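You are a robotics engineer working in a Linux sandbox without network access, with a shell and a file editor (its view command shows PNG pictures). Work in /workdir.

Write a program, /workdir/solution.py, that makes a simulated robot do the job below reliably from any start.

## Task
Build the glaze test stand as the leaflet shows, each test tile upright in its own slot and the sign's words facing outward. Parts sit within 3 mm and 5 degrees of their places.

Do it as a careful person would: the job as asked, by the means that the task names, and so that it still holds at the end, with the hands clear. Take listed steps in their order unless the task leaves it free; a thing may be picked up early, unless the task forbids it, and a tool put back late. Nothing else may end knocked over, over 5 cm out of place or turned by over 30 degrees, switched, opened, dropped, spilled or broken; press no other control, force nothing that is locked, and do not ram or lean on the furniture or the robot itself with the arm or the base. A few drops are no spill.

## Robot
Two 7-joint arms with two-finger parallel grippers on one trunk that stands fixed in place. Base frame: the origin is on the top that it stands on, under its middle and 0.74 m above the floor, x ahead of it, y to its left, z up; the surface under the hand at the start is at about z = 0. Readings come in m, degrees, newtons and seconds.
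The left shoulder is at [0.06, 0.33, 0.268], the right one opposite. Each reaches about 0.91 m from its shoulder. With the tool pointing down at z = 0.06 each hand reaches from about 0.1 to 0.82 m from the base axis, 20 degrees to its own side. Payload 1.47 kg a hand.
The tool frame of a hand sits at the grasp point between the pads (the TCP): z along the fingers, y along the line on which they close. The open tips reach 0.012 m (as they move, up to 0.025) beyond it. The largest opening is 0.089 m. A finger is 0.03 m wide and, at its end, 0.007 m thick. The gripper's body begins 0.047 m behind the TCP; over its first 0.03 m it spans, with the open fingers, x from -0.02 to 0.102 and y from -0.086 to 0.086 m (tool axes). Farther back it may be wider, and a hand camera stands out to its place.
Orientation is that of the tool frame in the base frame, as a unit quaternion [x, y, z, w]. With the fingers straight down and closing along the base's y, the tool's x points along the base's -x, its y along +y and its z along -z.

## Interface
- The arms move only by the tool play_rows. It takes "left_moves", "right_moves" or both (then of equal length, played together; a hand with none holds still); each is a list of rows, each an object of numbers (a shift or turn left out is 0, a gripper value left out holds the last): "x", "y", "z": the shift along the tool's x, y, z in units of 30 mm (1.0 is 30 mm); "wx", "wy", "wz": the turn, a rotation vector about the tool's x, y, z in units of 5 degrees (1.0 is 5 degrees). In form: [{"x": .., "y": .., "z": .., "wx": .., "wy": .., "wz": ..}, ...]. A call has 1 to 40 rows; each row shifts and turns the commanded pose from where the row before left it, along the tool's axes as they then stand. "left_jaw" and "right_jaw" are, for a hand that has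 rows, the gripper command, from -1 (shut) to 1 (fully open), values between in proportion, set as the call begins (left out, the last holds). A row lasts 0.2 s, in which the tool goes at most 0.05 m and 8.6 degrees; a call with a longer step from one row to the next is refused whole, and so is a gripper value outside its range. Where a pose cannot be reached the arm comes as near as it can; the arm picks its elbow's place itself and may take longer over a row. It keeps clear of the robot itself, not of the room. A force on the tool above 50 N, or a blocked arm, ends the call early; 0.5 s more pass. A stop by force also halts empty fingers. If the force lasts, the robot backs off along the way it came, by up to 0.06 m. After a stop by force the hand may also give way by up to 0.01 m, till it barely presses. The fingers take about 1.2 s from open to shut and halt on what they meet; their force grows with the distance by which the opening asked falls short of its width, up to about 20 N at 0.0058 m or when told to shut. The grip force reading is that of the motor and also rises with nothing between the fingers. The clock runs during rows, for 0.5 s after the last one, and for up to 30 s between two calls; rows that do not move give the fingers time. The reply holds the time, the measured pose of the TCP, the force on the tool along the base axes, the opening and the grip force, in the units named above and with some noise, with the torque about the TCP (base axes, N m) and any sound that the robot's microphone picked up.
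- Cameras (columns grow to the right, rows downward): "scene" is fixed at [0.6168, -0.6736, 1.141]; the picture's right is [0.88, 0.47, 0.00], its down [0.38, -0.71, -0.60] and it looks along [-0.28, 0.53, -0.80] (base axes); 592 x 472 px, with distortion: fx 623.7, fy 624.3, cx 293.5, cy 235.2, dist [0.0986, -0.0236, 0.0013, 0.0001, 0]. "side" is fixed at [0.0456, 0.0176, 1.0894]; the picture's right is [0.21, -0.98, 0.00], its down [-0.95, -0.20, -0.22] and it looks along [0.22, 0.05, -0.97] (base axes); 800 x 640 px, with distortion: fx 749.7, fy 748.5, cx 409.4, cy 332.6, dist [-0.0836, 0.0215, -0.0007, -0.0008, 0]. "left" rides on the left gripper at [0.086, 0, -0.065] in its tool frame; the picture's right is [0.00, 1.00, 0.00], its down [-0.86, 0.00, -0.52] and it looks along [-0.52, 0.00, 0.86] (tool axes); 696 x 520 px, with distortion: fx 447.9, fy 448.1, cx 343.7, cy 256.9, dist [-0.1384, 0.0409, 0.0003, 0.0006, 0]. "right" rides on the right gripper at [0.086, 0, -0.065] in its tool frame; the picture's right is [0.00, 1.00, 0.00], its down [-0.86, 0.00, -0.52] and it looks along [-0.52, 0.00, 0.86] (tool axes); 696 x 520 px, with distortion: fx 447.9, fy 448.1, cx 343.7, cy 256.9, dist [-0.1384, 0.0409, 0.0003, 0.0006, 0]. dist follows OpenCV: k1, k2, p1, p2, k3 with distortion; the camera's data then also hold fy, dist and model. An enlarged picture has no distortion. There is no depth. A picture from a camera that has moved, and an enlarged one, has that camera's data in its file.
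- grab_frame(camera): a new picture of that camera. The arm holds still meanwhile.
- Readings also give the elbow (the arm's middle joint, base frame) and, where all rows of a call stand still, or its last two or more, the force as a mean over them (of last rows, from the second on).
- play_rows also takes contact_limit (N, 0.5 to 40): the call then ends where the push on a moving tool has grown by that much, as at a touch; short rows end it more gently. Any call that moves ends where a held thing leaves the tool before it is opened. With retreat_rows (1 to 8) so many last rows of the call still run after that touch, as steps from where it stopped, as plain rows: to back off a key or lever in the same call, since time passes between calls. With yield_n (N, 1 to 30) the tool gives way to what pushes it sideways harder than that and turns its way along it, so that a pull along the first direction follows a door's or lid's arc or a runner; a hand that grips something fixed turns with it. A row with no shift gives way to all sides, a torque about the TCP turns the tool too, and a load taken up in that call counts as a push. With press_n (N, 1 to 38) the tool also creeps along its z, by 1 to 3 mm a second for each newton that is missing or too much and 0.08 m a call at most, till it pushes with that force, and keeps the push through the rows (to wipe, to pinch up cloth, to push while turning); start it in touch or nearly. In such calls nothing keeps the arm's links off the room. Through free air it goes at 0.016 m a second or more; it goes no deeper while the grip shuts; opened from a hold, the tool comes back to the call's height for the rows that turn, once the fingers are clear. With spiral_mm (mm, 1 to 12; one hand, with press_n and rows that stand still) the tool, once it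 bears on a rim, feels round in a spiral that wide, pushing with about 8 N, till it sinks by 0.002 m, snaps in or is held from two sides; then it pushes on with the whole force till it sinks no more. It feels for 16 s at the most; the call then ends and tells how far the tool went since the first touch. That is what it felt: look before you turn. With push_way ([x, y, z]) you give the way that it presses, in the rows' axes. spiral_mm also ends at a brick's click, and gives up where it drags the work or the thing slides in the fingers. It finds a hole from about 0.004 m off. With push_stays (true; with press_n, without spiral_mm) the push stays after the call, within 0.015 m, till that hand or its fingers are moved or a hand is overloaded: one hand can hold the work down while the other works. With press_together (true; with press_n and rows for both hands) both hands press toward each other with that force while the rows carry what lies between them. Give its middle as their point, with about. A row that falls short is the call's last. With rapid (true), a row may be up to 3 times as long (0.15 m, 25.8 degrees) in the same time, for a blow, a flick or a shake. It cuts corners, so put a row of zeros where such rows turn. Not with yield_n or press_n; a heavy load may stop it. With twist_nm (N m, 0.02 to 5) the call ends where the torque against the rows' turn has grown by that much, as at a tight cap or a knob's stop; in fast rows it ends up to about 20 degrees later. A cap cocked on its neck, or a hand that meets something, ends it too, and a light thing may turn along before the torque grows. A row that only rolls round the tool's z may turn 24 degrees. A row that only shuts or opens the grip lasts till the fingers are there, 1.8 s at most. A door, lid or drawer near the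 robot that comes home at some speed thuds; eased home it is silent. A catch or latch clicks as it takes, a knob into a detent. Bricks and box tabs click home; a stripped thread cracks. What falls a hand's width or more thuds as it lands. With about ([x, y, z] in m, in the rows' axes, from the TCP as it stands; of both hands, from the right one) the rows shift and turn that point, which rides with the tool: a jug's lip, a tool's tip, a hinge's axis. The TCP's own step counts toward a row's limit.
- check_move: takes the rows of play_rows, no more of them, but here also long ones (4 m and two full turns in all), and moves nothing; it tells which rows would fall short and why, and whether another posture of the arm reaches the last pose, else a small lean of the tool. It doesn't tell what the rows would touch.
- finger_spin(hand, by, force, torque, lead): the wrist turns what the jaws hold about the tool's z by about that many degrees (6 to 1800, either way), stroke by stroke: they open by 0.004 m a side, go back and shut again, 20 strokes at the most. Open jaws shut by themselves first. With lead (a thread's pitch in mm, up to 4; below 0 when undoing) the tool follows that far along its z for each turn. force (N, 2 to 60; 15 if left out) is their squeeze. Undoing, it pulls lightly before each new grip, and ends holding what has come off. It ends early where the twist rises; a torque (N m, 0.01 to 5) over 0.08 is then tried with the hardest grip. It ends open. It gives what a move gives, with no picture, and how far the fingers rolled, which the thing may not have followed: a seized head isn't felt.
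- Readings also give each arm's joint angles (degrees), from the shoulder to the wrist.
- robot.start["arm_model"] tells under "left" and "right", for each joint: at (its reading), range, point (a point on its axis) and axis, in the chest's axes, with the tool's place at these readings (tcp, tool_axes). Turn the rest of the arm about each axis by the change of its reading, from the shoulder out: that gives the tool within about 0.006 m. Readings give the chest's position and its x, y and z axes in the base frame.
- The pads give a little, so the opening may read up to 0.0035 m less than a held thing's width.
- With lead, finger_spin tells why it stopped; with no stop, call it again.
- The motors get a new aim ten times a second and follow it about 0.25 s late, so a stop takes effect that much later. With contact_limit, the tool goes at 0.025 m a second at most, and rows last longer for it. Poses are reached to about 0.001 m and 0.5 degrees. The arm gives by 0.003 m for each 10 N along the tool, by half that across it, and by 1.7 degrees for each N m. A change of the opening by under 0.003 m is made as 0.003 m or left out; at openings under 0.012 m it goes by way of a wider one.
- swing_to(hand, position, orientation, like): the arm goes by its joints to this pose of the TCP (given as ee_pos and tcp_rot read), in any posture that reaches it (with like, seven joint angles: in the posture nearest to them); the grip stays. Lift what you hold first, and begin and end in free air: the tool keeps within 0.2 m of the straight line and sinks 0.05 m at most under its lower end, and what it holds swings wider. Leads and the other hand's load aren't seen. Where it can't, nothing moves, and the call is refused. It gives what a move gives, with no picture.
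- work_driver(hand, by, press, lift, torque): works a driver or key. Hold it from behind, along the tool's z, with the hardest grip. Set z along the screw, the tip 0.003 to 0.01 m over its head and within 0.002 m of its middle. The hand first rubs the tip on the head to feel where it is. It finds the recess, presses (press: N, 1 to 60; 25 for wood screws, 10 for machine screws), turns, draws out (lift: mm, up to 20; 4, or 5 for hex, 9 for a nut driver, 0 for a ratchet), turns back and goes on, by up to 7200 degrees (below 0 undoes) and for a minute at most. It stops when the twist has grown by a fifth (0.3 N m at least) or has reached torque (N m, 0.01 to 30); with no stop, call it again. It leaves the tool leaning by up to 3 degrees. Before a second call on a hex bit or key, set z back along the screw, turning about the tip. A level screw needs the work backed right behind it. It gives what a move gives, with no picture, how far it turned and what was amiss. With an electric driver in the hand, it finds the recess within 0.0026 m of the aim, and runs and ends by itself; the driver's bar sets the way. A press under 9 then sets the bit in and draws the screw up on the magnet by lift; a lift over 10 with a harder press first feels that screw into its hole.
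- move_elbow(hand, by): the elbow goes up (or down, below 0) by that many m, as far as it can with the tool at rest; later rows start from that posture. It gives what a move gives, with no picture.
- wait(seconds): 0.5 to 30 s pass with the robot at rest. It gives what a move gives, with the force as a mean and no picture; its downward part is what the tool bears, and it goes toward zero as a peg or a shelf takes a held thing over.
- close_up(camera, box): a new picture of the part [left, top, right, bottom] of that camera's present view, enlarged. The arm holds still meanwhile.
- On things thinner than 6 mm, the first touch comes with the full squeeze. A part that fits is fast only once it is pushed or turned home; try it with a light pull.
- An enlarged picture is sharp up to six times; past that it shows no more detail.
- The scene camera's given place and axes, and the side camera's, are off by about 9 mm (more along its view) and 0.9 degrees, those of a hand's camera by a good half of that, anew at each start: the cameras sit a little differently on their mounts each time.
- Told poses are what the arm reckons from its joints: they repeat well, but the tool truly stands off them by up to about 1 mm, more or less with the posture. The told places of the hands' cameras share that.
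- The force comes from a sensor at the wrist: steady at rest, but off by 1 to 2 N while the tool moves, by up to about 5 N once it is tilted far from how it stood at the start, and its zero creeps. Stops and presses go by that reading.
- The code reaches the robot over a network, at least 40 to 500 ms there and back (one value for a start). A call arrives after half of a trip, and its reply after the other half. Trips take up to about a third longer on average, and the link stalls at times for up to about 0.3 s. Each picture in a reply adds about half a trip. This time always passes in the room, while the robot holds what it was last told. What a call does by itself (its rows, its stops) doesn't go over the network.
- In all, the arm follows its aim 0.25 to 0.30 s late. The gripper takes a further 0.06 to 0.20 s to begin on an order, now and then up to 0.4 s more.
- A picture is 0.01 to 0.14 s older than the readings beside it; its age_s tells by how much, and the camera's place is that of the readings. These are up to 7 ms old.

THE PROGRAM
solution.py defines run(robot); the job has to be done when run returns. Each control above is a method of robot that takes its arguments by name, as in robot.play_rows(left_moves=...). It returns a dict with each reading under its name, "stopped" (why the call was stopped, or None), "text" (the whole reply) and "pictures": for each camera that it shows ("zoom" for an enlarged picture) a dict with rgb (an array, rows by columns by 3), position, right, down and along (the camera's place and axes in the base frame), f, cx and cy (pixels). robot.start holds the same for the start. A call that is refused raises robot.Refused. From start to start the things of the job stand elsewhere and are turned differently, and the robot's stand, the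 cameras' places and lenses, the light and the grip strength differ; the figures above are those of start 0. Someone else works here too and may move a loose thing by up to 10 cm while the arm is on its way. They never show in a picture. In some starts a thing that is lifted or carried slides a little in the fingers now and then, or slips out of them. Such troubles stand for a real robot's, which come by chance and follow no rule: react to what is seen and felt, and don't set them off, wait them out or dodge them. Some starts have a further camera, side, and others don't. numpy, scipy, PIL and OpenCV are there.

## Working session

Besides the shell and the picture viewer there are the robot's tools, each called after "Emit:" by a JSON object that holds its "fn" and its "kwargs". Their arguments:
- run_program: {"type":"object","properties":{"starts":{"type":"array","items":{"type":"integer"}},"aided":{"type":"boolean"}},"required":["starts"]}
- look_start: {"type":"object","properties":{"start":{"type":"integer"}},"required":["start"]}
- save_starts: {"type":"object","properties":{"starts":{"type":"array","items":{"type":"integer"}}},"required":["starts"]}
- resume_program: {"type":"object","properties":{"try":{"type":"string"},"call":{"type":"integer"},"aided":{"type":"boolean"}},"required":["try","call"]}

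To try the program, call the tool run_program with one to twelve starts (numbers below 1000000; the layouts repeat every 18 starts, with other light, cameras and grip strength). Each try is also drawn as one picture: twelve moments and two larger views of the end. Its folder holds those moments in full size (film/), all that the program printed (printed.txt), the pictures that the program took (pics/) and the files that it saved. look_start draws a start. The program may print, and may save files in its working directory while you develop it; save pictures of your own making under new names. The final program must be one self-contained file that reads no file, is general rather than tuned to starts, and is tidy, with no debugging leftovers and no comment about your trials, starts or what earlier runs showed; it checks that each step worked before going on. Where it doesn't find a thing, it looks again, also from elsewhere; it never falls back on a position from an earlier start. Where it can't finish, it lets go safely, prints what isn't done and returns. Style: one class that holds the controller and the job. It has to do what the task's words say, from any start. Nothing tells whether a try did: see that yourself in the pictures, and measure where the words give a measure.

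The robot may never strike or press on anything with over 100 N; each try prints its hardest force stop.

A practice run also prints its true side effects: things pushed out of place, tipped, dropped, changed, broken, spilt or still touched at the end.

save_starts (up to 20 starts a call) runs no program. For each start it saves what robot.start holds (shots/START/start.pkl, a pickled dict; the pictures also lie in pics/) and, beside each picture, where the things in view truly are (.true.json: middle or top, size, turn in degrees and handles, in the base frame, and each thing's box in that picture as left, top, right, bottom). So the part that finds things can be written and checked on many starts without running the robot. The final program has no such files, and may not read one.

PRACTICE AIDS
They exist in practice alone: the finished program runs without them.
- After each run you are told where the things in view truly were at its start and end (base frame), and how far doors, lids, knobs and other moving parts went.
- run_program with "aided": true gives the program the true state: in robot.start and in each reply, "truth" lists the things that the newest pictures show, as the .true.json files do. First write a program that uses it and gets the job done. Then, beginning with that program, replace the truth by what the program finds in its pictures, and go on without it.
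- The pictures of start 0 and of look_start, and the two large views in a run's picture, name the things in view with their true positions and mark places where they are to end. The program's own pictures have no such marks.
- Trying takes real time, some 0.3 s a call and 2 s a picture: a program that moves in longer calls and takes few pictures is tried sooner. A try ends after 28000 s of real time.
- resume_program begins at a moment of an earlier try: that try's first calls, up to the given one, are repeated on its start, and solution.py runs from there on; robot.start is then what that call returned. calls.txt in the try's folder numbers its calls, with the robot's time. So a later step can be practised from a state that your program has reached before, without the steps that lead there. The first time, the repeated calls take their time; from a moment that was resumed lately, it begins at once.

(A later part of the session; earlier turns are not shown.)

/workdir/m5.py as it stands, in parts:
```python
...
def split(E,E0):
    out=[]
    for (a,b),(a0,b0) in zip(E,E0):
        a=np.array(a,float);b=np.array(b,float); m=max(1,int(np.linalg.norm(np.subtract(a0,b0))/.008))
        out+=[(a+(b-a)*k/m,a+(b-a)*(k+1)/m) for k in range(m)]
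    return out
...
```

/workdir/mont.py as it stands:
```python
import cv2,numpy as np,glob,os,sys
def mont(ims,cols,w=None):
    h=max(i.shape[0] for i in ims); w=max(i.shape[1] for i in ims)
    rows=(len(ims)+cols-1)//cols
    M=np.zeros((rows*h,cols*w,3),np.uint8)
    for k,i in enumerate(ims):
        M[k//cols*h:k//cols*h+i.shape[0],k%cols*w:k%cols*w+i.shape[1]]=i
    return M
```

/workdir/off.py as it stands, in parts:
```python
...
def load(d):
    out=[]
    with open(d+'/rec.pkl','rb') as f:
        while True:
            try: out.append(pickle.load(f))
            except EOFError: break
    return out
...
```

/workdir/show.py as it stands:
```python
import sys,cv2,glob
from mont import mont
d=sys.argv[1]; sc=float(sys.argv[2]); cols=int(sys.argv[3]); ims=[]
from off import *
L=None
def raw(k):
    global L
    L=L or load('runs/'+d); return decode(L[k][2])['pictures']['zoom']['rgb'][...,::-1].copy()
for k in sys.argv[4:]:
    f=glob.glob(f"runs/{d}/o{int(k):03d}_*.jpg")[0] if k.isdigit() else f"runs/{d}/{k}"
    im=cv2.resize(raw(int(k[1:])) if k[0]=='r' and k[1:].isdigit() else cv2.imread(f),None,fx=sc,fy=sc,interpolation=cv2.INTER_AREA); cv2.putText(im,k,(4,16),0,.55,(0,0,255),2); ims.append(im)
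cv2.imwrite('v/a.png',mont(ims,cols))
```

```bash
cd /workdir; python3 show.py 019_start8 0.7 3 63 69 73; cp v/a.png v/b.png; ./L 019_start4 340 372 200; ./L 019_start10 195 222
```

```text
[342 813s] fit block 2 0.81 74 [ 0.47 -0.27 0. 0. 0. -0.24]
[342 813s] fit sign 1 0.77 13 [-0.16 0.21 0. 0. 0. 0.37]
[344 816s] fit block 2 0.81 63 [-0.27 0.17 0. 0. 0. 0.02]
[344 816s] fit sign 1 0.73 14 [-0.14 0.08 0. 0. 0. 0.22]
[346 821s] jaw 0 5.9 [0.4, -0.3, 0.2] [ 44.8 45.3 30.9 88.3 -26.9 54. 14.8]
[347 822s] LOST [285.3 245.4 75. ] time_s: 822.5 left_ee_pos: [0.2223, 0.6911, 0.3983] left_tcp_rot: [0.985, 0.173, -0.002, 0.001] left_force: [1.4, 0.6, -0.1] left_torque: [-0.09, 0.22, 0.0] left_ope
[347 822s] STOP right stopped in row [-0.82 0.55 -0.86 0. 0. 0.18] [0.8, -0.2, 0.1] 12 
[348 826s] STOP right [-23.3 -5.7 70.59 -2.89 -1.5 79.14] [0.8, 0.0, 0.2] None [ 32.6 39.9 49.1 89.2 -30.9 65.2 -57.8]
[349 827s] ELBOW right [ 32.6 39.9 49.1 89.2 -30.9 65.2 -57.8] [ 55.9 30.8 16.9 90.4 -8.4 59.9 -71. ] [ 0.06 0.08 -0.1 0.03 0.11 0.14]
[350 828s] STOP right [-0.23 -0.05 15. 0.03 0.11 0.14] [0.7, -0.1, 0.3] None [ 55.8 30.8 17.1 90.5 -8.6 59.9 -70.9]
[351 829s] STOP right [ -5.31 0.26 235.34 0. -0. 0. ] [0.7, -0.1, 0.2] None [ 55.8 30.8 17.1 90.5 -8.6 59.9 -70.9]
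[352 833s] STOP left [-120.23 13.17 -57.5 1.84 -1.04 -45.12] [1.4, 0.3, 0.2] None [-14. -43.7 9.8 145.2 8.8 78.5 -98.6]
[354 835s] STOP right [-270.59 -886.41 240.5 1.9 0.17 -165.66] [0.7, 0.1, 0.3] None [ 55.6 29.9 17.3 89.3 -8.3 62. -71.1]
[355 836s] STOP right [ -4.63 -0.88 125.73 0.94 -0.05 0.37] [1.2, -1.3, -8.9] None [ 55.4 27.4 18.6 77.2 -7.2 77.3 -71.5]
[356 840s] STOP left stopped in row [-17.86 26.81 -36.21 -16.74 -5.78 126.55] [1.3, 0.8, -0.1] None 
[357 849s] STOP right [-12.32 15.87 31. 0.68 -4.08 3.68] [0.7, -0.1, 0.2] None [-19.9 -16.9 -39.5 105.9 -12.6 91. -33.9]
[365 863s] sight sign 22 0.49 33 [295.62 273.46 24.79] [-0.02 0.01 1. ]
[368 895s] STOP right [-12.11 -9.63 -3.47 -0.06 -0.13 2.41] [0.7, -0.5, 0.4] None [ 37.1 46.1 49.4 75.9 -31.8 73.5 -91.2]
[369 896s] ELBOW right [ 37.1 46.1 49.4 75.9 -31.8 73.5 -91.2] [ 55. 37.4 20. 77.2 -9.9 68.3 -102.6] [-0.42 -0.18 0.28 0. -0. -0. ]
[196 478s] fit tile 1 0.82 25 [ 2.19 -0.19 -0.2 -0.13 -7.67 -0.06]
[196 478s] fit plinth 8 0.66 65 [-0.6 -0.36 0. 0. 0. -0.13]
[196 478s] fit rail 1 0.79 38 [-0. 0.04 0. 0. 0. -0.03]
[196 478s] measure True [ 3.61 -0.31 51.56 0.23 -7.83 -0.31]
[198 482s] fit tile 1 0.86 29 [-0.18 -0.07 -0.37 -0.1 -3.15 -0.05]
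[198 482s] fit rail 1 0.83 36 [0.19 0.35 0. 0. 0. 0.03]
[198 482s] measure True [ 0.36 0.19 15.04 -0.32 -3.23 0.07]
[199 486s] STOP right stopped in row [-7.61 -0.66 -9.56 0.14 -0.35 -0.14] [-0.2, 1.2, 1.6] 8 
[201 489s] RESULT black tile jam
[201 489s] HELD black tile ('lay_down', '', 'right', 34, array([21.11, 0.08, 52.06]), 40, 3.0, 3.0) 2.0s
[205 503s] STOP right stopped in row [-4.63 -0.67 -6.39 0.07 0.12 0.13] [0.0, 0.1, 1.6] 4 
[206 504s] jaw 41 40.9 [0.2, 0.1, 0.6] [-28.7 21.7 22.2 126.8 19.1 68.3 26.8]
[207 507s] LAID black tile [ 386.26 -265.34 -0.2 ]
[213 526s] sight tile 22 0.61 88 [ 406.6 -284.89 3.87] [-1. 0.01 0.02]
```

View /workdir/v/b.png

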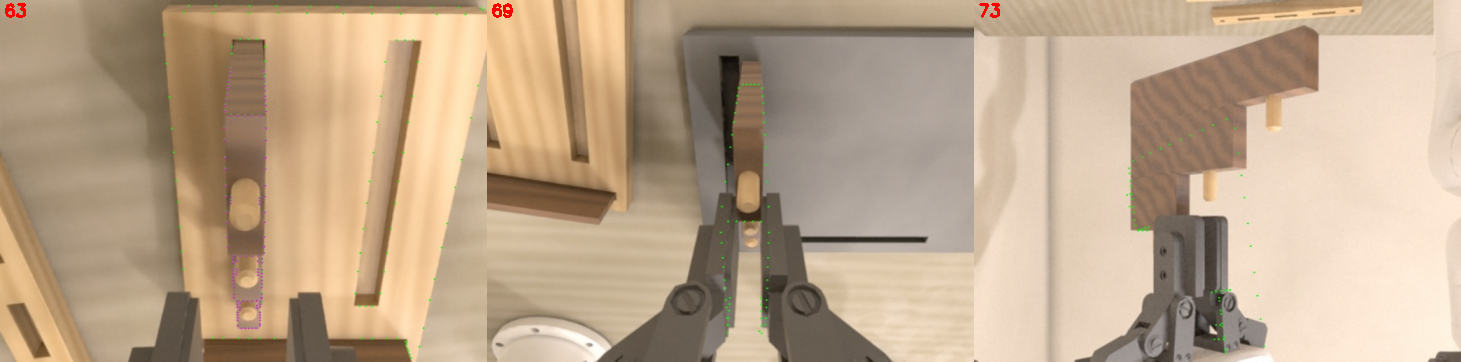

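```bash
cd /workdir; python3 - <<'E'
from off import *
L=load('runs/019_start4')
for k in range(347,360):
    n,kw,r=L[k]; rows=kw.get('left_moves') or kw.get('right_moves') or []
    t=r['text']; extra=[l for l in t.split('\n') if not any(l.startswith(p) for p in('time_s','left_','right_','chest'))]
    print(k,n,[x for x in kw if 'moves' in x],len(rows),'L',r['left_ee_pos'],'R',r['right_ee_pos'],r['right_elbow'],r['stopped'],' '.join(extra)[:400])
E
ls runs/019_start4/film | head -20
```

```text
347 play_rows ['right_moves'] 6 L [0.2223, 0.6911, 0.3983] R [0.2853, 0.2454, 0.075] [0.2071, -0.1479, 0.4519] stopped in row 6 (right hand): the held thing left the tool; the commanded pose is now the measured one right joints allow a turn about the tool's z of: [200.0, -200.0] stopped in row 6 (right hand): the held thing left the tool; the commanded pose is now the measured one
348 play_rows ['right_moves'] 23 L [0.2223, 0.6911, 0.3983] R [0.2679, 0.2358, 0.1446] [0.2191, -0.1811, 0.471] None right hand out of reach, approached as far as the arm can: row 11 (row 11: the arm would meet the other arm; short by 0.007 m and 8.0 degrees) right joints allow a turn about the tool's z of: [250.0, 0.0]
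349 move_elbow [] 0 L [0.2223, 0.6911, 0.3983] R [0.2679, 0.2359, 0.1447] [0.1557, -0.1621, 0.4939] None right hand out of reach, approached as far as the arm can: row 1
350 play_rows ['right_moves'] 2 L [0.2223, 0.6911, 0.3983] R [0.2678, 0.2358, 0.1446] [0.1557, -0.1621, 0.4939] None right hand out of reach, approached as far as the arm can: row 1 (row 1: the arm would meet the other arm; short by 0.015 m and 0.0 degrees) right joints allow a turn about the tool's z of: [270.0, 0.0]
351 play_rows ['right_moves'] 7 L [0.2223, 0.6911, 0.3983] R [0.2678, 0.2359, 0.1446] [0.1557, -0.1621, 0.4939] None right hand out of reach, approached as far as the arm can: row 1 (row 1: the arm would meet the other arm; short by 0.039 m and 0.0 degrees) right joints allow a turn about the tool's z of: [270.0, 0.0]
352 play_rows ['left_moves'] 23 L [0.3256, 0.3263, 0.2738] R [0.2678, 0.2359, 0.1446] [0.1557, -0.1621, 0.4939] None left hand out of reach, approached as far as the arm can: row 15 (row 15: the arm would meet the other arm; short by 0.02 m and 6.0 degrees) left joints allow a turn about the tool's z of: [0.0, -30.0]
353 play_rows ['right_moves'] 2 L [0.3259, 0.3267, 0.274] R [0.2674, 0.2365, 0.1598] [0.154, -0.1651, 0.4969] None right joints allow a turn about the tool's z of: [270.0, -130.0]
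354 play_rows ['right_moves'] 40 L [0.3259, 0.3267, 0.274] R [0.2689, 0.2355, 0.1595] [0.154, -0.1651, 0.4969] None right hand out of reach, approached as far as the arm can: row 1 (row 1: the arm would meet the other arm; short by 0.038 m and 4.0 degrees) right joints allow a turn about the tool's z of: [270.0, -110.0]
355 play_rows ['right_moves'] 7 L [0.3273, 0.3274, 0.2788] R [0.2698, 0.2337, 0.2542] [0.1479, -0.1731, 0.5049] None right hand out of reach, approached as far as the arm can: row 3 (row 3: the arm would meet the other arm; short by 0.011 m and 0.0 degrees) right joints allow a turn about the tool's z of: [100.0, 0.0]
356 play_rows ['left_moves'] 32 L [0.2857, 0.3255, 0.2579] R [0.3031, 0.224, 0.2543] [0.162, -0.1821, 0.5049] stopped in row 15 (left hand): the force on the tool passed its limit at 50 N (the readings are from after the stop) (hand on the other arm); the commanded pose is now the measured one left joints allow a turn about the tool's z of: [260.0, -130.0] stops so far: 1, the hardest at 50 N stopped in row 15 (left hand): the force on the tool passed its limit at 50 N (the readings are from after the stop) (hand on the other arm); the commanded pose is now the measured one
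357 play_rows ['right_moves'] 40 L [0.2854, 0.3259, 0.2579] R [0.203, -0.7007, 0.369] [0.005, -0.3459, 0.5599] None right joints allow a turn about the tool's z of: [210.0, -190.0] stops so far: 1, the hardest at 50 N
358 play_rows ['right_moves'] 2 L [0.2854, 0.3259, 0.2579] R [0.2028, -0.7003, 0.3796] [0.007, -0.346, 0.5601] None right joints allow a turn about the tool's z of: [210.0, -190.0] stops so far: 1, the hardest at 50 N
359 swing_to [] 0 L [0.2854, 0.3259, 0.2579] R [0.2199, -0.6896, 0.3994] [0.0481, -0.3098, 0.5651] None stops so far: 1, the hardest at 50 N
00_0s.png
01_25s.png
02_94s.png
03_132s.png
04_188s.png
05_237s.png
06_331s.png
07_421s.png
08_582s.png
09_724s.png
10_954s.png
11_1035s.png
```

```bash
cd /workdir && wc -l src/*.py && cat mk.sh && cat src/a_head.py src/b_arm.py
```

```text
  356 src/a_head.py
  155 src/b_arm.py
  216 src/c_see.py
  325 src/d_find.py
  481 src/e_job.py
 1533 total
#!/bin/bash
cd /workdir
cat src/a_head.py src/b_arm.py src/c_see.py src/d_find.py src/e_job.py > final.py
cat final.py devtools.py devrec.py devrun.py $1 > solution.py
python3 -m py_compile solution.py
"""Builds the glaze test stand with the two arms and their hand cameras.

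Lengths are in mm, angles in degrees, poses are 4x4 matrices in the base frame.
A part's own frame sits in the middle of its foot, with x from the stand's front
to its back and y along the rails.
"""
import itertools
from functools import partial
from types import SimpleNamespace as Record

import cv2
import numpy as np
from scipy.optimize import linear_sum_assignment
from scipy.spatial.transform import Rotation


def frame(x=0.0, y=0.0, z=0.0, yaw=0.0, pitch=0.0, roll=0.0):
    pose = np.eye(4)
    pose[:3, :3] = Rotation.from_euler("ZYX", [yaw, pitch, roll], degrees=True).as_matrix()
    pose[:3, 3] = x, y, z
    return pose


def step(vector):
    """The pose of a shift and a rotation vector."""
    pose = np.eye(4)
    pose[:3, :3] = Rotation.from_rotvec(vector[3:], degrees=True).as_matrix()
    pose[:3, 3] = vector[:3]
    return pose


def between(a, b):
    """The shift and rotation vector that lead from pose a to pose b, in a's axes."""
    pose = inverse(a) @ b
    return np.r_[pose[:3, 3], Rotation.from_matrix(pose[:3, :3]).as_rotvec(degrees=True)]


def inverse(pose):
    return np.linalg.inv(pose)


def apply(pose, points):
    return np.asarray(points, float) @ pose[:3, :3].T + pose[:3, 3]


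def unit(vectors):
    return vectors / (np.linalg.norm(vectors, axis=-1, keepdims=True) + 1e-12)


def raised(pose, height):
    return frame(z=height) @ pose


def backed(tool, distance):
    """The tool lifted as steeply as the plane of its fingers allows."""
    return frame(*distance * unit(Z - tool[2, 1] * tool[:3, 1])) @ tool


def about(pivot, change):
    """A change that is given in the axes of pivot, for poses in the base frame."""
    return pivot @ change @ inverse(pivot)


def heading(pose):
    return np.degrees(np.arctan2(-pose[0, 1], pose[1, 1]))


def slant(tool):
    """The angle between the fingers and straight down."""
    return np.degrees(np.arccos(np.clip(-tool[2, 2], -1, 1)))


def line(a, b, radius=0.0, outward=(0, 0, 0)):
    """An edge; one with a radius is the outline of a rounding on its outward side."""
    return np.r_[a, b, radius, outward].astype(float)


def outline(corners):
    return [line(a, b) for a, b in zip(corners, np.roll(corners, -1, 0))]


def rim(x, y, depth, width, z):
    signs = (-1, -1), (1, -1), (1, 1), (-1, 1)
    return outline([(x + i * depth / 2, y + j * width / 2, z) for i, j in signs])


def ring(x, y, radius, z):
    angles = np.arange(10) * np.pi / 5
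    radius /= np.cos(np.pi / 10)
    return outline([(x + radius * np.cos(a), y + radius * np.sin(a), z) for a in angles])


def uprights(depth, width, low, high):
    return [line((*edge[:2], low), (*edge[:2], high)) for edge in rim(0, 0, depth, width, 0)]


def box(x, y, depth, width, low, high):
    return (x - depth / 2, y - width / 2, low), (x + depth / 2, y + width / 2, high)


def corners(boxes):
    picks = np.array(list(itertools.product((0, 1), repeat=3)))
    return np.asarray(boxes, float)[:, picks, np.arange(3)].reshape(-1, 3)


def shape(boxes, edges, spacing, **more):
    """A model: solid boxes, and points along the edges that a camera can see."""
    points, rest = [], []
    for number, edge in enumerate(edges):
        a, b = edge[:3], edge[3:6]
        length = np.linalg.norm(b - a)
        count = max(1, int(length / spacing) - 1)
        points += list(np.linspace(a, b, count + 2)[1:-1])
        rest += [np.r_[(b - a) / length, edge[6:], number]] * count
    rest, boxes = np.array(rest), np.array(boxes, float)
    return Record(boxes=boxes, points=np.array(points), ways=rest[:, :3], radii=rest[:, 3],
                  outward=unit(rest[:, 4:7]), edges=rest[:, 7], spacing=spacing, **more)


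def slab(depth, width, height, slots, spacing, extra=(), low=0.0):
    top = rim(0, 0, depth, width, height)
    for slot in slots:
        top += rim(*slot, height)
    edges = top + rim(0, 0, depth, width, low) + uprights(depth, width, low, height) + list(extra)
    return shape([box(0, 0, depth, width, 0, height)], edges, spacing, top=np.array(top))


def stepped_side():
    profile = [(-60, CHAMFER), (-60, 26), (-20, 26), (-20, 56), (20, 56), (20, 86), (60, 86), (60, CHAMFER)]
    edges = [line((x, -5, z), (x, 5, z)) for x, z in profile]
    for y in (-5, 5):
        edges += outline([(x, y, z) for x, z in profile])
    boxes = []
    for x, z in STEPS:
        boxes += [box(x, 0, 40, 10, 0, z), box(x, 0, 5, 5, z, z + 15)]
        edges += [line((x, 0, z + 2), (x, 0, z + 13), 3.5, way)
                  for way in ((1, 0, 0), (-1, 0, 0), (0, 1, 0), (0, -1, 0))]
    return shape(boxes, edges, 1.5)


def test_tile():
    edges = rim(0, 0, 8, 34, CHAMFER) + uprights(8, 34, CHAMFER, 16) + rim(0, 0, 8, 34, 16)
    x, y, z, radius = 2.5, 15.5, 53.6, 1.4
    for i in (-1, 1):
        edges += [line((x * i, y * j, 18), (x * i, y * j, z), radius, (i, j, 0)) for j in (-1, 1)]
        edges += [line((x * i, -y, z), (x * i, y, z), radius, (i, 0, 1)),
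                  line((-x, y * i, z), (x, y * i, z), radius, (0, i, 1))]
    return shape([box(0, 0, 8, 34, 0, 55)], edges, 1.0)


def leaflet():
    top = 135, 265
    sheet = outline([(0, -210, 0), (0, 210, 0), (top[0], 210, top[1]), (top[0], -210, top[1])])
    shares = np.linspace(0, 1, 13)
    return shape([((a * top[0], -210, a * top[1]), (195, 210, b * top[1]))
                  for a, b in zip(shares, shares[1:])], sheet, 12.0)


def finger_outlines():
    edges = []
    for s in (-1, 1):
        edges += [line((11, s * 44.35, 10.48), (-11, s * 44.35, 10.48)),
                  line((-13.73, s * 44.35, 7), (-13.73, s * 44.35, -16)),
                  line((15, s * 47.0, 11.29), (15, s * 50.7, 11.29)),
                  line((15, s * 52.62, 8), (15, s * 52.62, -1)),
                  line((9, s * 58.0, 0), (9, s * 58.1, -16))]
    return shape(np.zeros((0, 2, 3)), edges, 0.6)


def fingertip(opening):
    """How far the fingers reach beyond the TCP."""
    return 12 + 55 * (np.cos(np.arcsin((opening / 2 - 8.9) / 55)) - 0.7644)


def gripper_boxes(opening):
    h, tip = opening / 2, fingertip(opening)
    boxes = [((-22, -52, -130), (30, 52, -47)), ((-58, -16, -118), (-32, 16, -80)),
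             ((30, -14, -135), (110, 14, -64)), ((-48, -48, -300), (48, 48, -130))]
    for x, inner, outer, low, high in ((16, 0, 7, tip - 38, tip), (8.5, 7, 14, tip - 38, tip - 10),
                                       (14, 2, 19, tip - 56, tip - 36), (7, 14, 34, -50, tip - 52),
                                       (7, 30, min(53, 86 - h), -55, -38)):
        boxes += [((-x, h + inner, low), (x, h + outer, high)),
                  ((-x, -h - outer, low), (x, -h - inner, high))]
    return np.array(boxes, float)


def solids(pose, boxes):
    """Boxes as rows of middle, three axes and half sizes."""
    boxes = np.asarray(boxes, float).reshape(-1, 2, 3)
    rows = np.empty((len(boxes), 5, 3))
    rows[:, 0], rows[:, 1:4] = apply(pose, boxes.mean(1)), pose[:3, :3].T
    rows[:, 4] = (boxes[:, 1] - boxes[:, 0]) / 2
    return rows


def gap(these, those):
    """A lower bound of the distance between two sets of solids; below 0 they overlap."""
    apart = np.linalg.norm(these[:, None, 0] - those[None, :, 0], axis=2)
    apart -= np.linalg.norm(these[:, 4], axis=1)[:, None] + np.linalg.norm(those[:, 4], axis=1)
    i, j = np.nonzero(apart < 30)
    if not len(i):
        return 30.0
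    a, b = these[i], those[j]
    crossed = np.cross(a[:, 1:4, None], b[:, None, 1:4]).reshape(-1, 9, 3)
    axes = np.concatenate([a[:, 1:4], b[:, 1:4], unit(crossed)], 1)
    room = np.abs(axes @ (a[:, 0] - b[:, 0])[..., None])
    for solid in (a, b):
        room -= np.abs(axes @ solid[:, 1:4].transpose(0, 2, 1)) @ solid[:, 4, :, None]
    room[np.linalg.norm(axes, axis=2) < 0.5] = -np.inf
    return min(30.0, room.max(1).min())


def hidden(points, eye, blockers):
    """Which of the points lie behind one of the solids."""
    if not len(blockers) or not len(points):
        return np.zeros(len(points), bool)
    origin = np.einsum("bij,bj->bi", blockers[:, 1:4], eye - blockers[:, 0])
    rays = np.einsum("bij,nj->nbi", blockers[:, 1:4], points - eye) + 1e-9
    a, b = (-blockers[:, 4] - origin) / rays, (blockers[:, 4] - origin) / rays
    enter, leave = np.minimum(a, b).max(2), np.maximum(a, b).min(2)
    return ((enter < leave) & (enter > 0) & (enter < 1)).any(1)


def grasps(kind):
    """Ways to hold a part, best first; each has the tool's pose in the part's frame."""
    found, boxes = [], SHAPES[kind].boxes
    for ups, across, width, tips, spots, cost in GRIPS[kind]:
        for up, tip, spot, pitch, way in itertools.product(ups, tips, np.array(spots), PITCHES, (across, -across)):
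            pose = np.eye(4)
            pose[:3, :3] = np.c_[np.cross(up, way), way, -up]
            pose[:3, 3] = spot + up * (((corners(boxes) - spot) @ up).min() + tip + 15 * np.sin(np.radians(abs(pitch))))
            pose = pose @ frame(pitch=pitch) @ frame(z=-fingertip(width))
            if gap(solids(pose, gripper_boxes(width)[:4]), solids(np.eye(4), boxes)) > 3:
                found.append(Record(pose=pose, width=width, cost=cost + 0.01 * abs(pitch) + 0.05 * (tip - tips[0])
                                    + 0.015 * abs(np.linalg.norm(spot) - np.linalg.norm(spots[0]))))
    return sorted(found, key=lambda grasp: grasp.cost)


def altered(record, **changes):
    return Record(**{**vars(record), **changes})


def bare(view):
    """The view without the things that hide others in it."""
    return altered(view, scene=[], hands=view.hands[:0])


def lens_matrix(view):
    return np.array([[view.f, 0, view.centre[0]], [0, view.f, view.centre[1]], [0, 0, 1]])


def overhead(view, spot, size):
    """The picture as seen straight down from the same place, with 1 mm a pixel on the table."""
    flat = altered(view, pose=frame(*view.pose[:3, 3], roll=180), f=view.pose[2, 3], centre=np.zeros(2))
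    flat.centre = size / 2 - project(flat, spot)
    warp = lens_matrix(view) @ (inverse(view.pose) @ flat.pose)[:3, :3] @ inverse(lens_matrix(flat))
    flat.image = warped(view.image, warp, size)
    return flat


def warped(image, warp, size):
    return cv2.warpPerspective(image, warp, (size, size), flags=cv2.INTER_LINEAR | cv2.WARP_INVERSE_MAP,
                               borderMode=cv2.BORDER_REPLICATE)


def edge_maps(image, count):
    """How clear an edge each pixel lies on, from 0 to 1, for so many directions across it."""
    floor = (0.4 * (cv2.blur(image, (3, 3)).mean(2) + 40)) ** 2
    dx, dy = cv2.Sobel(image, -1, 1, 0), cv2.Sobel(image, -1, 0, 1)
    slopes = [((float(np.cos(a)) * dx + float(np.sin(a)) * dy) ** 2).sum(2) for a in np.arange(count) * np.pi / count]
    return [slope / (slope + 4 * slopes[k - count // 2] + floor) for k, slope in enumerate(slopes)]


def project(view, points):
    local = apply(inverse(view.pose), points)
    return view.centre + view.f * local[..., :2] / np.maximum(local[..., 2:], 1.0)


def sample(image, pixels):
    grid = pixels.reshape(len(pixels), -1, 2).astype(np.float32)
    values = cv2.remap(image, grid, None, cv2.INTER_LINEAR, borderMode=cv2.BORDER_REPLICATE)
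    return values.reshape(pixels.shape[:-1] + image.shape[2:])


def contrasts(colours):
    """Colours without the cast, brightness and contrast that they share."""
    colours = colours - colours.mean(0)
    return colours / colours.std()


X, Y, Z = np.eye(3)
CHAMFER = 1.8
STEPS = (-40, 26), (0, 56), (40, 86)
SLOTS = 58, 0, -58
ROWS = ("red", "orange", "yellow"), ("green", "white", "blue"), ("purple", "pink", "black")
SLOT_FLOOR = 7
SIDE_SEATS = [frame(12, y, SLOT_FLOOR) for y in (-100, 100)]
RAIL_SEATS = [frame(12 + x, 0, SLOT_FLOOR + z) for x, z in STEPS]
TILE_SEATS = [frame(0, y, 6) for y in SLOTS]
SIGN_SEAT = frame(-68, 0, SLOT_FLOOR)
BLOCK_SEATS = [("side", frame(15, -28, 6)), ("side", frame(15, 28, 6)), ("sign", frame(-71, 0, 6))]
SETTER_SEATS = [("tile", frame(x, y, 6)) for x in (-52, 0, 52) for y in SLOTS]

SHAPES = {
    "plinth": slab(166, 250, 18, [(12, -100, 121.2, 11.2), (12, 100, 121.2, 11.2),
                                  (-68, 0, 7.2, 101.2)], 2.0),
    "block": slab(170, 116, 15, [(15, -28, 122.4, 12), (15, 28, 122.4, 12), (-71, 0, 8, 102.4)], 2.5),
    "setter": slab(140, 176, 15, [(x, y, 10.3, 36.4) for x in (-52, 0, 52) for y in SLOTS], 2.5),
    "rail": slab(28, 228, 18, [(0, y, 9.2, 35.2) for y in SLOTS], 1.5,
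                 [edge for y in (-100, 100) for z in (0, 18) for edge in ring(0, y, 4.3, z)]),
    "sign": slab(6, 100, 36, [], 0.8, [line((-3, y, 12), (3, y, 12)) for y in (-50, 50)]
                 + [line((-3, -50, 12), (-3, 50, 12))], CHAMFER),
    "side": stepped_side(),
    "tile": test_tile(),
    "leaflet": leaflet(),
    "fingers": finger_outlines(),
}

GLAZES = {"red": (170, 85, 80), "orange": (210, 110, 65), "yellow": (200, 165, 70),
          "green": (75, 115, 75), "white": (200, 198, 195), "blue": (90, 105, 160),
          "purple": (100, 65, 125), "pink": (200, 125, 155), "black": (75, 75, 75)}

GRIPS = {  # axes that may point up, closing axis, width, heights of the fingertips, spots, cost
    "side": [([Z], Y, 10, [38], [(12, 0, 0), (0, 0, 0), (24, 0, 0)], 0),
             ([Y, -Y], X, 80, [-4, 1.2], [(20, 0, 41)], 0),
             ([Y, -Y], Z, 56, [-4, 1.2], [(-21, 0, 28)], 0.5)],
    "rail": [([Z, -Z], X, 28, [3], [(0, y, 0) for y in (0, -20, 20, -45, 45)], 0),
             ([X, -X], Z, 18, [10], [(0, y, 9) for y in (0, -45, 45)], 0)],
    "tile": [([Z, -Z], Y, 34, [26, 33], [(0, 0, 0)], 0),
             ([Z, -Z], X, 8, [33], [(0, 0, 0)], 0.8),
             ([X, -X], Y, 34, [-4, 1], [(0, 0, z) for z in (10, 4, 28, 45)], 0),
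             ([X, -X], Z, 55, [-4, 1], [(0, 0, 27.5)], 0.5),
             ([Y, -Y], X, 8, [14], [(0, 0, z) for z in (8, 28, 45)], 0)],
    "sign": [([Z, -Z], X, 6, [12, 18.5, 21], [(0, y, 0) for y in (-29, 29)], 0),
             ([X, -X], Z, 36, [-4, 0.8], [(0, y, 18) for y in (-20, 20, -35, 35)], 0)],
}
PITCHES = 0, 12, -12, 22, -22, 32, -32
GRASPS = {kind: grasps(kind) for kind in GRIPS}

HANDS = "left", "right"
OTHER = {"left": "right", "right": "left"}
DOWN = frame(pitch=180)
CAMERA_TILT = 31.13
CAMERA_MOUNT = frame(86.6, 0, -65, pitch=-CAMERA_TILT) @ frame(yaw=90)
WIDEST = 88.7
LOOKOUTS = (("right", 280, -200), ("left", 280, 330), ("left", 300, 50), ("right", 300, -420),
            ("left", 380, 480), ("right", 400, -100), ("left", 200, 200), ("right", 200, -250))
RESTS = {"left": frame(220, 690, 400, 200) @ DOWN, "right": frame(220, -690, 400, 160) @ DOWN}
SEARCHES = ((0, 0, 310, 25), (0, 0, 420, 15), (0, 200, 420, 25), (0, -200, 420, 25),  # x, y, distance, evidence
            (-160, 0, 420, 25), (140, 0, 420, 25), (0, 0, 270, 4))
NUDGES = 0, 0, 1.2, -1.2, 2.2, -2.2
MEETING = 380, 0, 370
ROW_KEYS = "x", "y", "z", "wx", "wy", "wz"
ROW_UNITS = np.array([30, 30, 30, 5, 5, 5])


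class StandBuilder:
    """The controller of both arms and the job."""

    def __init__(self, robot):
        self.robot = robot
        self.reply = robot.start
        self.arms = robot.start["arm_model"]
        self.lens = {hand: robot.start["pictures"][hand] for hand in HANDS}
        self.chest = np.eye(4)
        self.chest[:3, 3] = 1000 * np.array(robot.start["chest position"])
        self.aim = {hand: self.tool(hand) for hand in HANDS}
        self.mount = {hand: CAMERA_MOUNT for hand in HANDS}
        self.random = np.random.default_rng(0)
        self.parts = []
        self.table = solids(np.eye(4), [box(400, 0, 1600, 2400, -40, 0)])
        self.fixtures = solids(np.eye(4), [box(0, 0, 130, 130, 0, 600)] + [
            box(*self.shoulder(hand)[:2], 130, 130, 0, 330) for hand in HANDS])

    # Arms

    def tool(self, hand):
        pose = np.eye(4)
        pose[:3, :3] = Rotation.from_quat(self.reply[f"{hand}_tcp_rot"]).as_matrix()
        pose[:3, 3] = 1000 * np.array(self.reply[f"{hand}_ee_pos"])
        return pose

    def opening(self, hand):
        return 1000 * self.reply[f"{hand}_opening"]

    def joints(self, hand):
        return np.array(self.reply[f"{hand}_joint angles"], float)

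    def shoulder(self, hand):
        return apply(self.chest, 1000 * np.array(self.arms[hand]["point"][0]))

    def bearing(self, hand, pose):
        dx, dy, _ = pose[:3, 3] - self.shoulder(hand)
        return np.degrees(np.arctan2(dy, dx))

    def wrist_turn(self, hand, pose):
        """The hand's heading against the arm's; the wrist cannot pass through 0 or 360."""
        return (heading(pose) - self.bearing(hand, pose)) % 360

    def forward(self, hand, joints):
        """The tool's pose at these joint angles, and each joint's point and axis."""
        arm, pose, points, axes = self.arms[hand], self.chest, [], []
        for angle, point, axis in zip(joints - arm["at"], 1000 * np.array(arm["point"]), arm["axis"]):
            points.append(apply(pose, point))
            axes.append(pose[:3, :3] @ axis)
            turn = step(np.r_[0, 0, 0, angle * unit(np.array(axis))])
            turn[:3, 3] = point - turn[:3, :3] @ point
            pose = pose @ turn
        tool = np.eye(4)
        tool[:3, :3], tool[:3, 3] = np.array(arm["tool_axes"]).T, 1000 * np.array(arm["tcp"])
        return pose @ tool, np.array(points), np.array(axes)

    def posture(self, hand, goal):
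        """Joint angles for a pose with the elbow up, or None if it is out of easy reach."""
        side = 1 if hand == "right" else -1
        joints = np.array([side * self.bearing(hand, goal), -10, 0, 120, 0, 65,
                           side * (180 - self.wrist_turn(hand, goal))], float)
        free = [0, 1, 3, 4, 5, 6]
        for _ in range(30):
            pose, points, axes = self.forward(hand, joints)
            miss = (between(pose, goal).reshape(2, 3) @ pose[:3, :3].T).ravel() * [1, 1, 1, 4, 4, 4]
            if np.abs(miss).max() < 0.5:
                low, high = np.array(self.arms[hand]["range"]).T
                margin = np.minimum(joints - low, high - joints)
                wrist_and_tool = np.array([points[5], pose[:3, 3]])
                apart = np.linalg.norm((wrist_and_tool - self.shoulder(OTHER[hand]))[:, :2], axis=1)
                return joints if (margin > [10, 10, 0, 4, 15, 8, 20]).all() and (apart > (220, 170)).all() else None
            slopes = np.c_[np.radians(np.cross(axes, pose[:3, 3] - points)), 4 * axes][free].T
            change = np.linalg.solve(slopes.T @ slopes + 0.01 * np.eye(6), slopes.T @ miss)
            joints[free] += change * min(1, 20 / np.abs(change).max())
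        return None

    def path(self, hand, start, goal, pace=40.0):
        """Poses from start to goal, turning the way round that the wrist allows.

        A short way is straight; a long one bends round the shoulder.
        """
        turn = (heading(goal) - heading(start) + 180) % 360 - 180
        sweep = self.bearing(hand, goal) - self.bearing(hand, start)
        if abs(turn) > 15:
            swept = self.wrist_turn(hand, goal) - self.wrist_turn(hand, start) + sweep
            turn += 360 * round((swept - turn) / 360)
        tilt = between(frame(yaw=turn) @ start, goal)[3:]
        if np.linalg.norm(goal[:2, 3] - start[:2, 3]) < 120:
            sweep = 0.0
        centre = self.shoulder(hand)
        a, b = start[:3, 3] - centre, apply(frame(yaw=-sweep), goal[:3, 3] - centre)
        length = np.hypot(np.linalg.norm(b - a), np.radians(sweep) * np.linalg.norm([a[:2], b[:2]], axis=1).max())
        count, poses = int(np.ceil(max(1, length / pace, (abs(turn) + np.linalg.norm(tilt)) / 8))), []
        for share in np.arange(1, count + 1) / count:
            pose = frame(yaw=share * turn) @ start @ step(np.r_[0, 0, 0, share * tilt])
            pose[:3, 3] = centre + apply(frame(yaw=share * sweep), a + share * (b - a))
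            poses.append(pose)
        return poses

    def play(self, hand, poses, opening=None, **options):
        """Moves through the poses. True if nothing stopped the hand."""
        if opening is not None:
            options[f"{hand}_jaw"] = float(np.clip(2 * opening / WIDEST - 1, -1, 1))
        for first in range(0, len(poses), 40):
            rows, length = [], 0.0
            for pose in poses[first:first + 40]:
                change = between(self.aim[hand], pose) / ROW_UNITS
                length += 30 * np.linalg.norm(change[:3])
                rows.append({key: float(v) for key, v in zip(ROW_KEYS, change) if abs(v) > 1e-7})
                self.aim[hand] = pose
            self.reply = self.robot.play_rows(**{f"{hand}_moves": rows}, **options)
            miss = np.abs(between(self.aim[hand], self.tool(hand))).max()
            stopped = self.lost_load(hand) or self.reply["stopped"] or miss > 3 + length / 100
            if stopped or length > 60:
                self.aim[hand] = self.tool(hand)
            if stopped:
                return False
        return True

    def lost_load(self, hand):
        """Notices when the held part has slipped out of the fingers."""
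        part = self.held(hand)
        if part is None or self.opening(hand) > part.width - 3.5:
            return False
        part.pose, part.hand, part.known, part.fallen = self.tool(hand) @ part.grip, None, False, True
        return True

    def move(self, hand, *goals, pace=40.0, **options):
        poses = [self.aim[hand]]
        for goal in goals:
            poses += self.path(hand, poses[-1], goal, pace) + [goal]
        return self.play(hand, poses[1:], **options)

    def set_jaw(self, hand, opening):
        self.play(hand, [self.aim[hand]] * 3, opening)

    def raise_elbow(self, hand):
        if abs(self.joints(hand)[2]) > 45:
            self.reply = self.robot.move_elbow(hand=hand, by=0.3)
            self.aim[hand] = self.tool(hand)

    def swing(self, hand, goal):
        """Goes by the joints to a pose in free air, in the posture with the elbow up."""
        joints = self.posture(hand, goal)
        if joints is None:
            return False
        try:
            self.reply = self.robot.swing_to(
                hand=hand, position=list(goal[:3, 3] / 1000), like=list(joints),
                orientation=list(Rotation.from_matrix(goal[:3, :3]).as_quat()))
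        except self.robot.Refused:
            return False
        self.aim[hand] = self.tool(hand)
        return not self.reply["stopped"]
```

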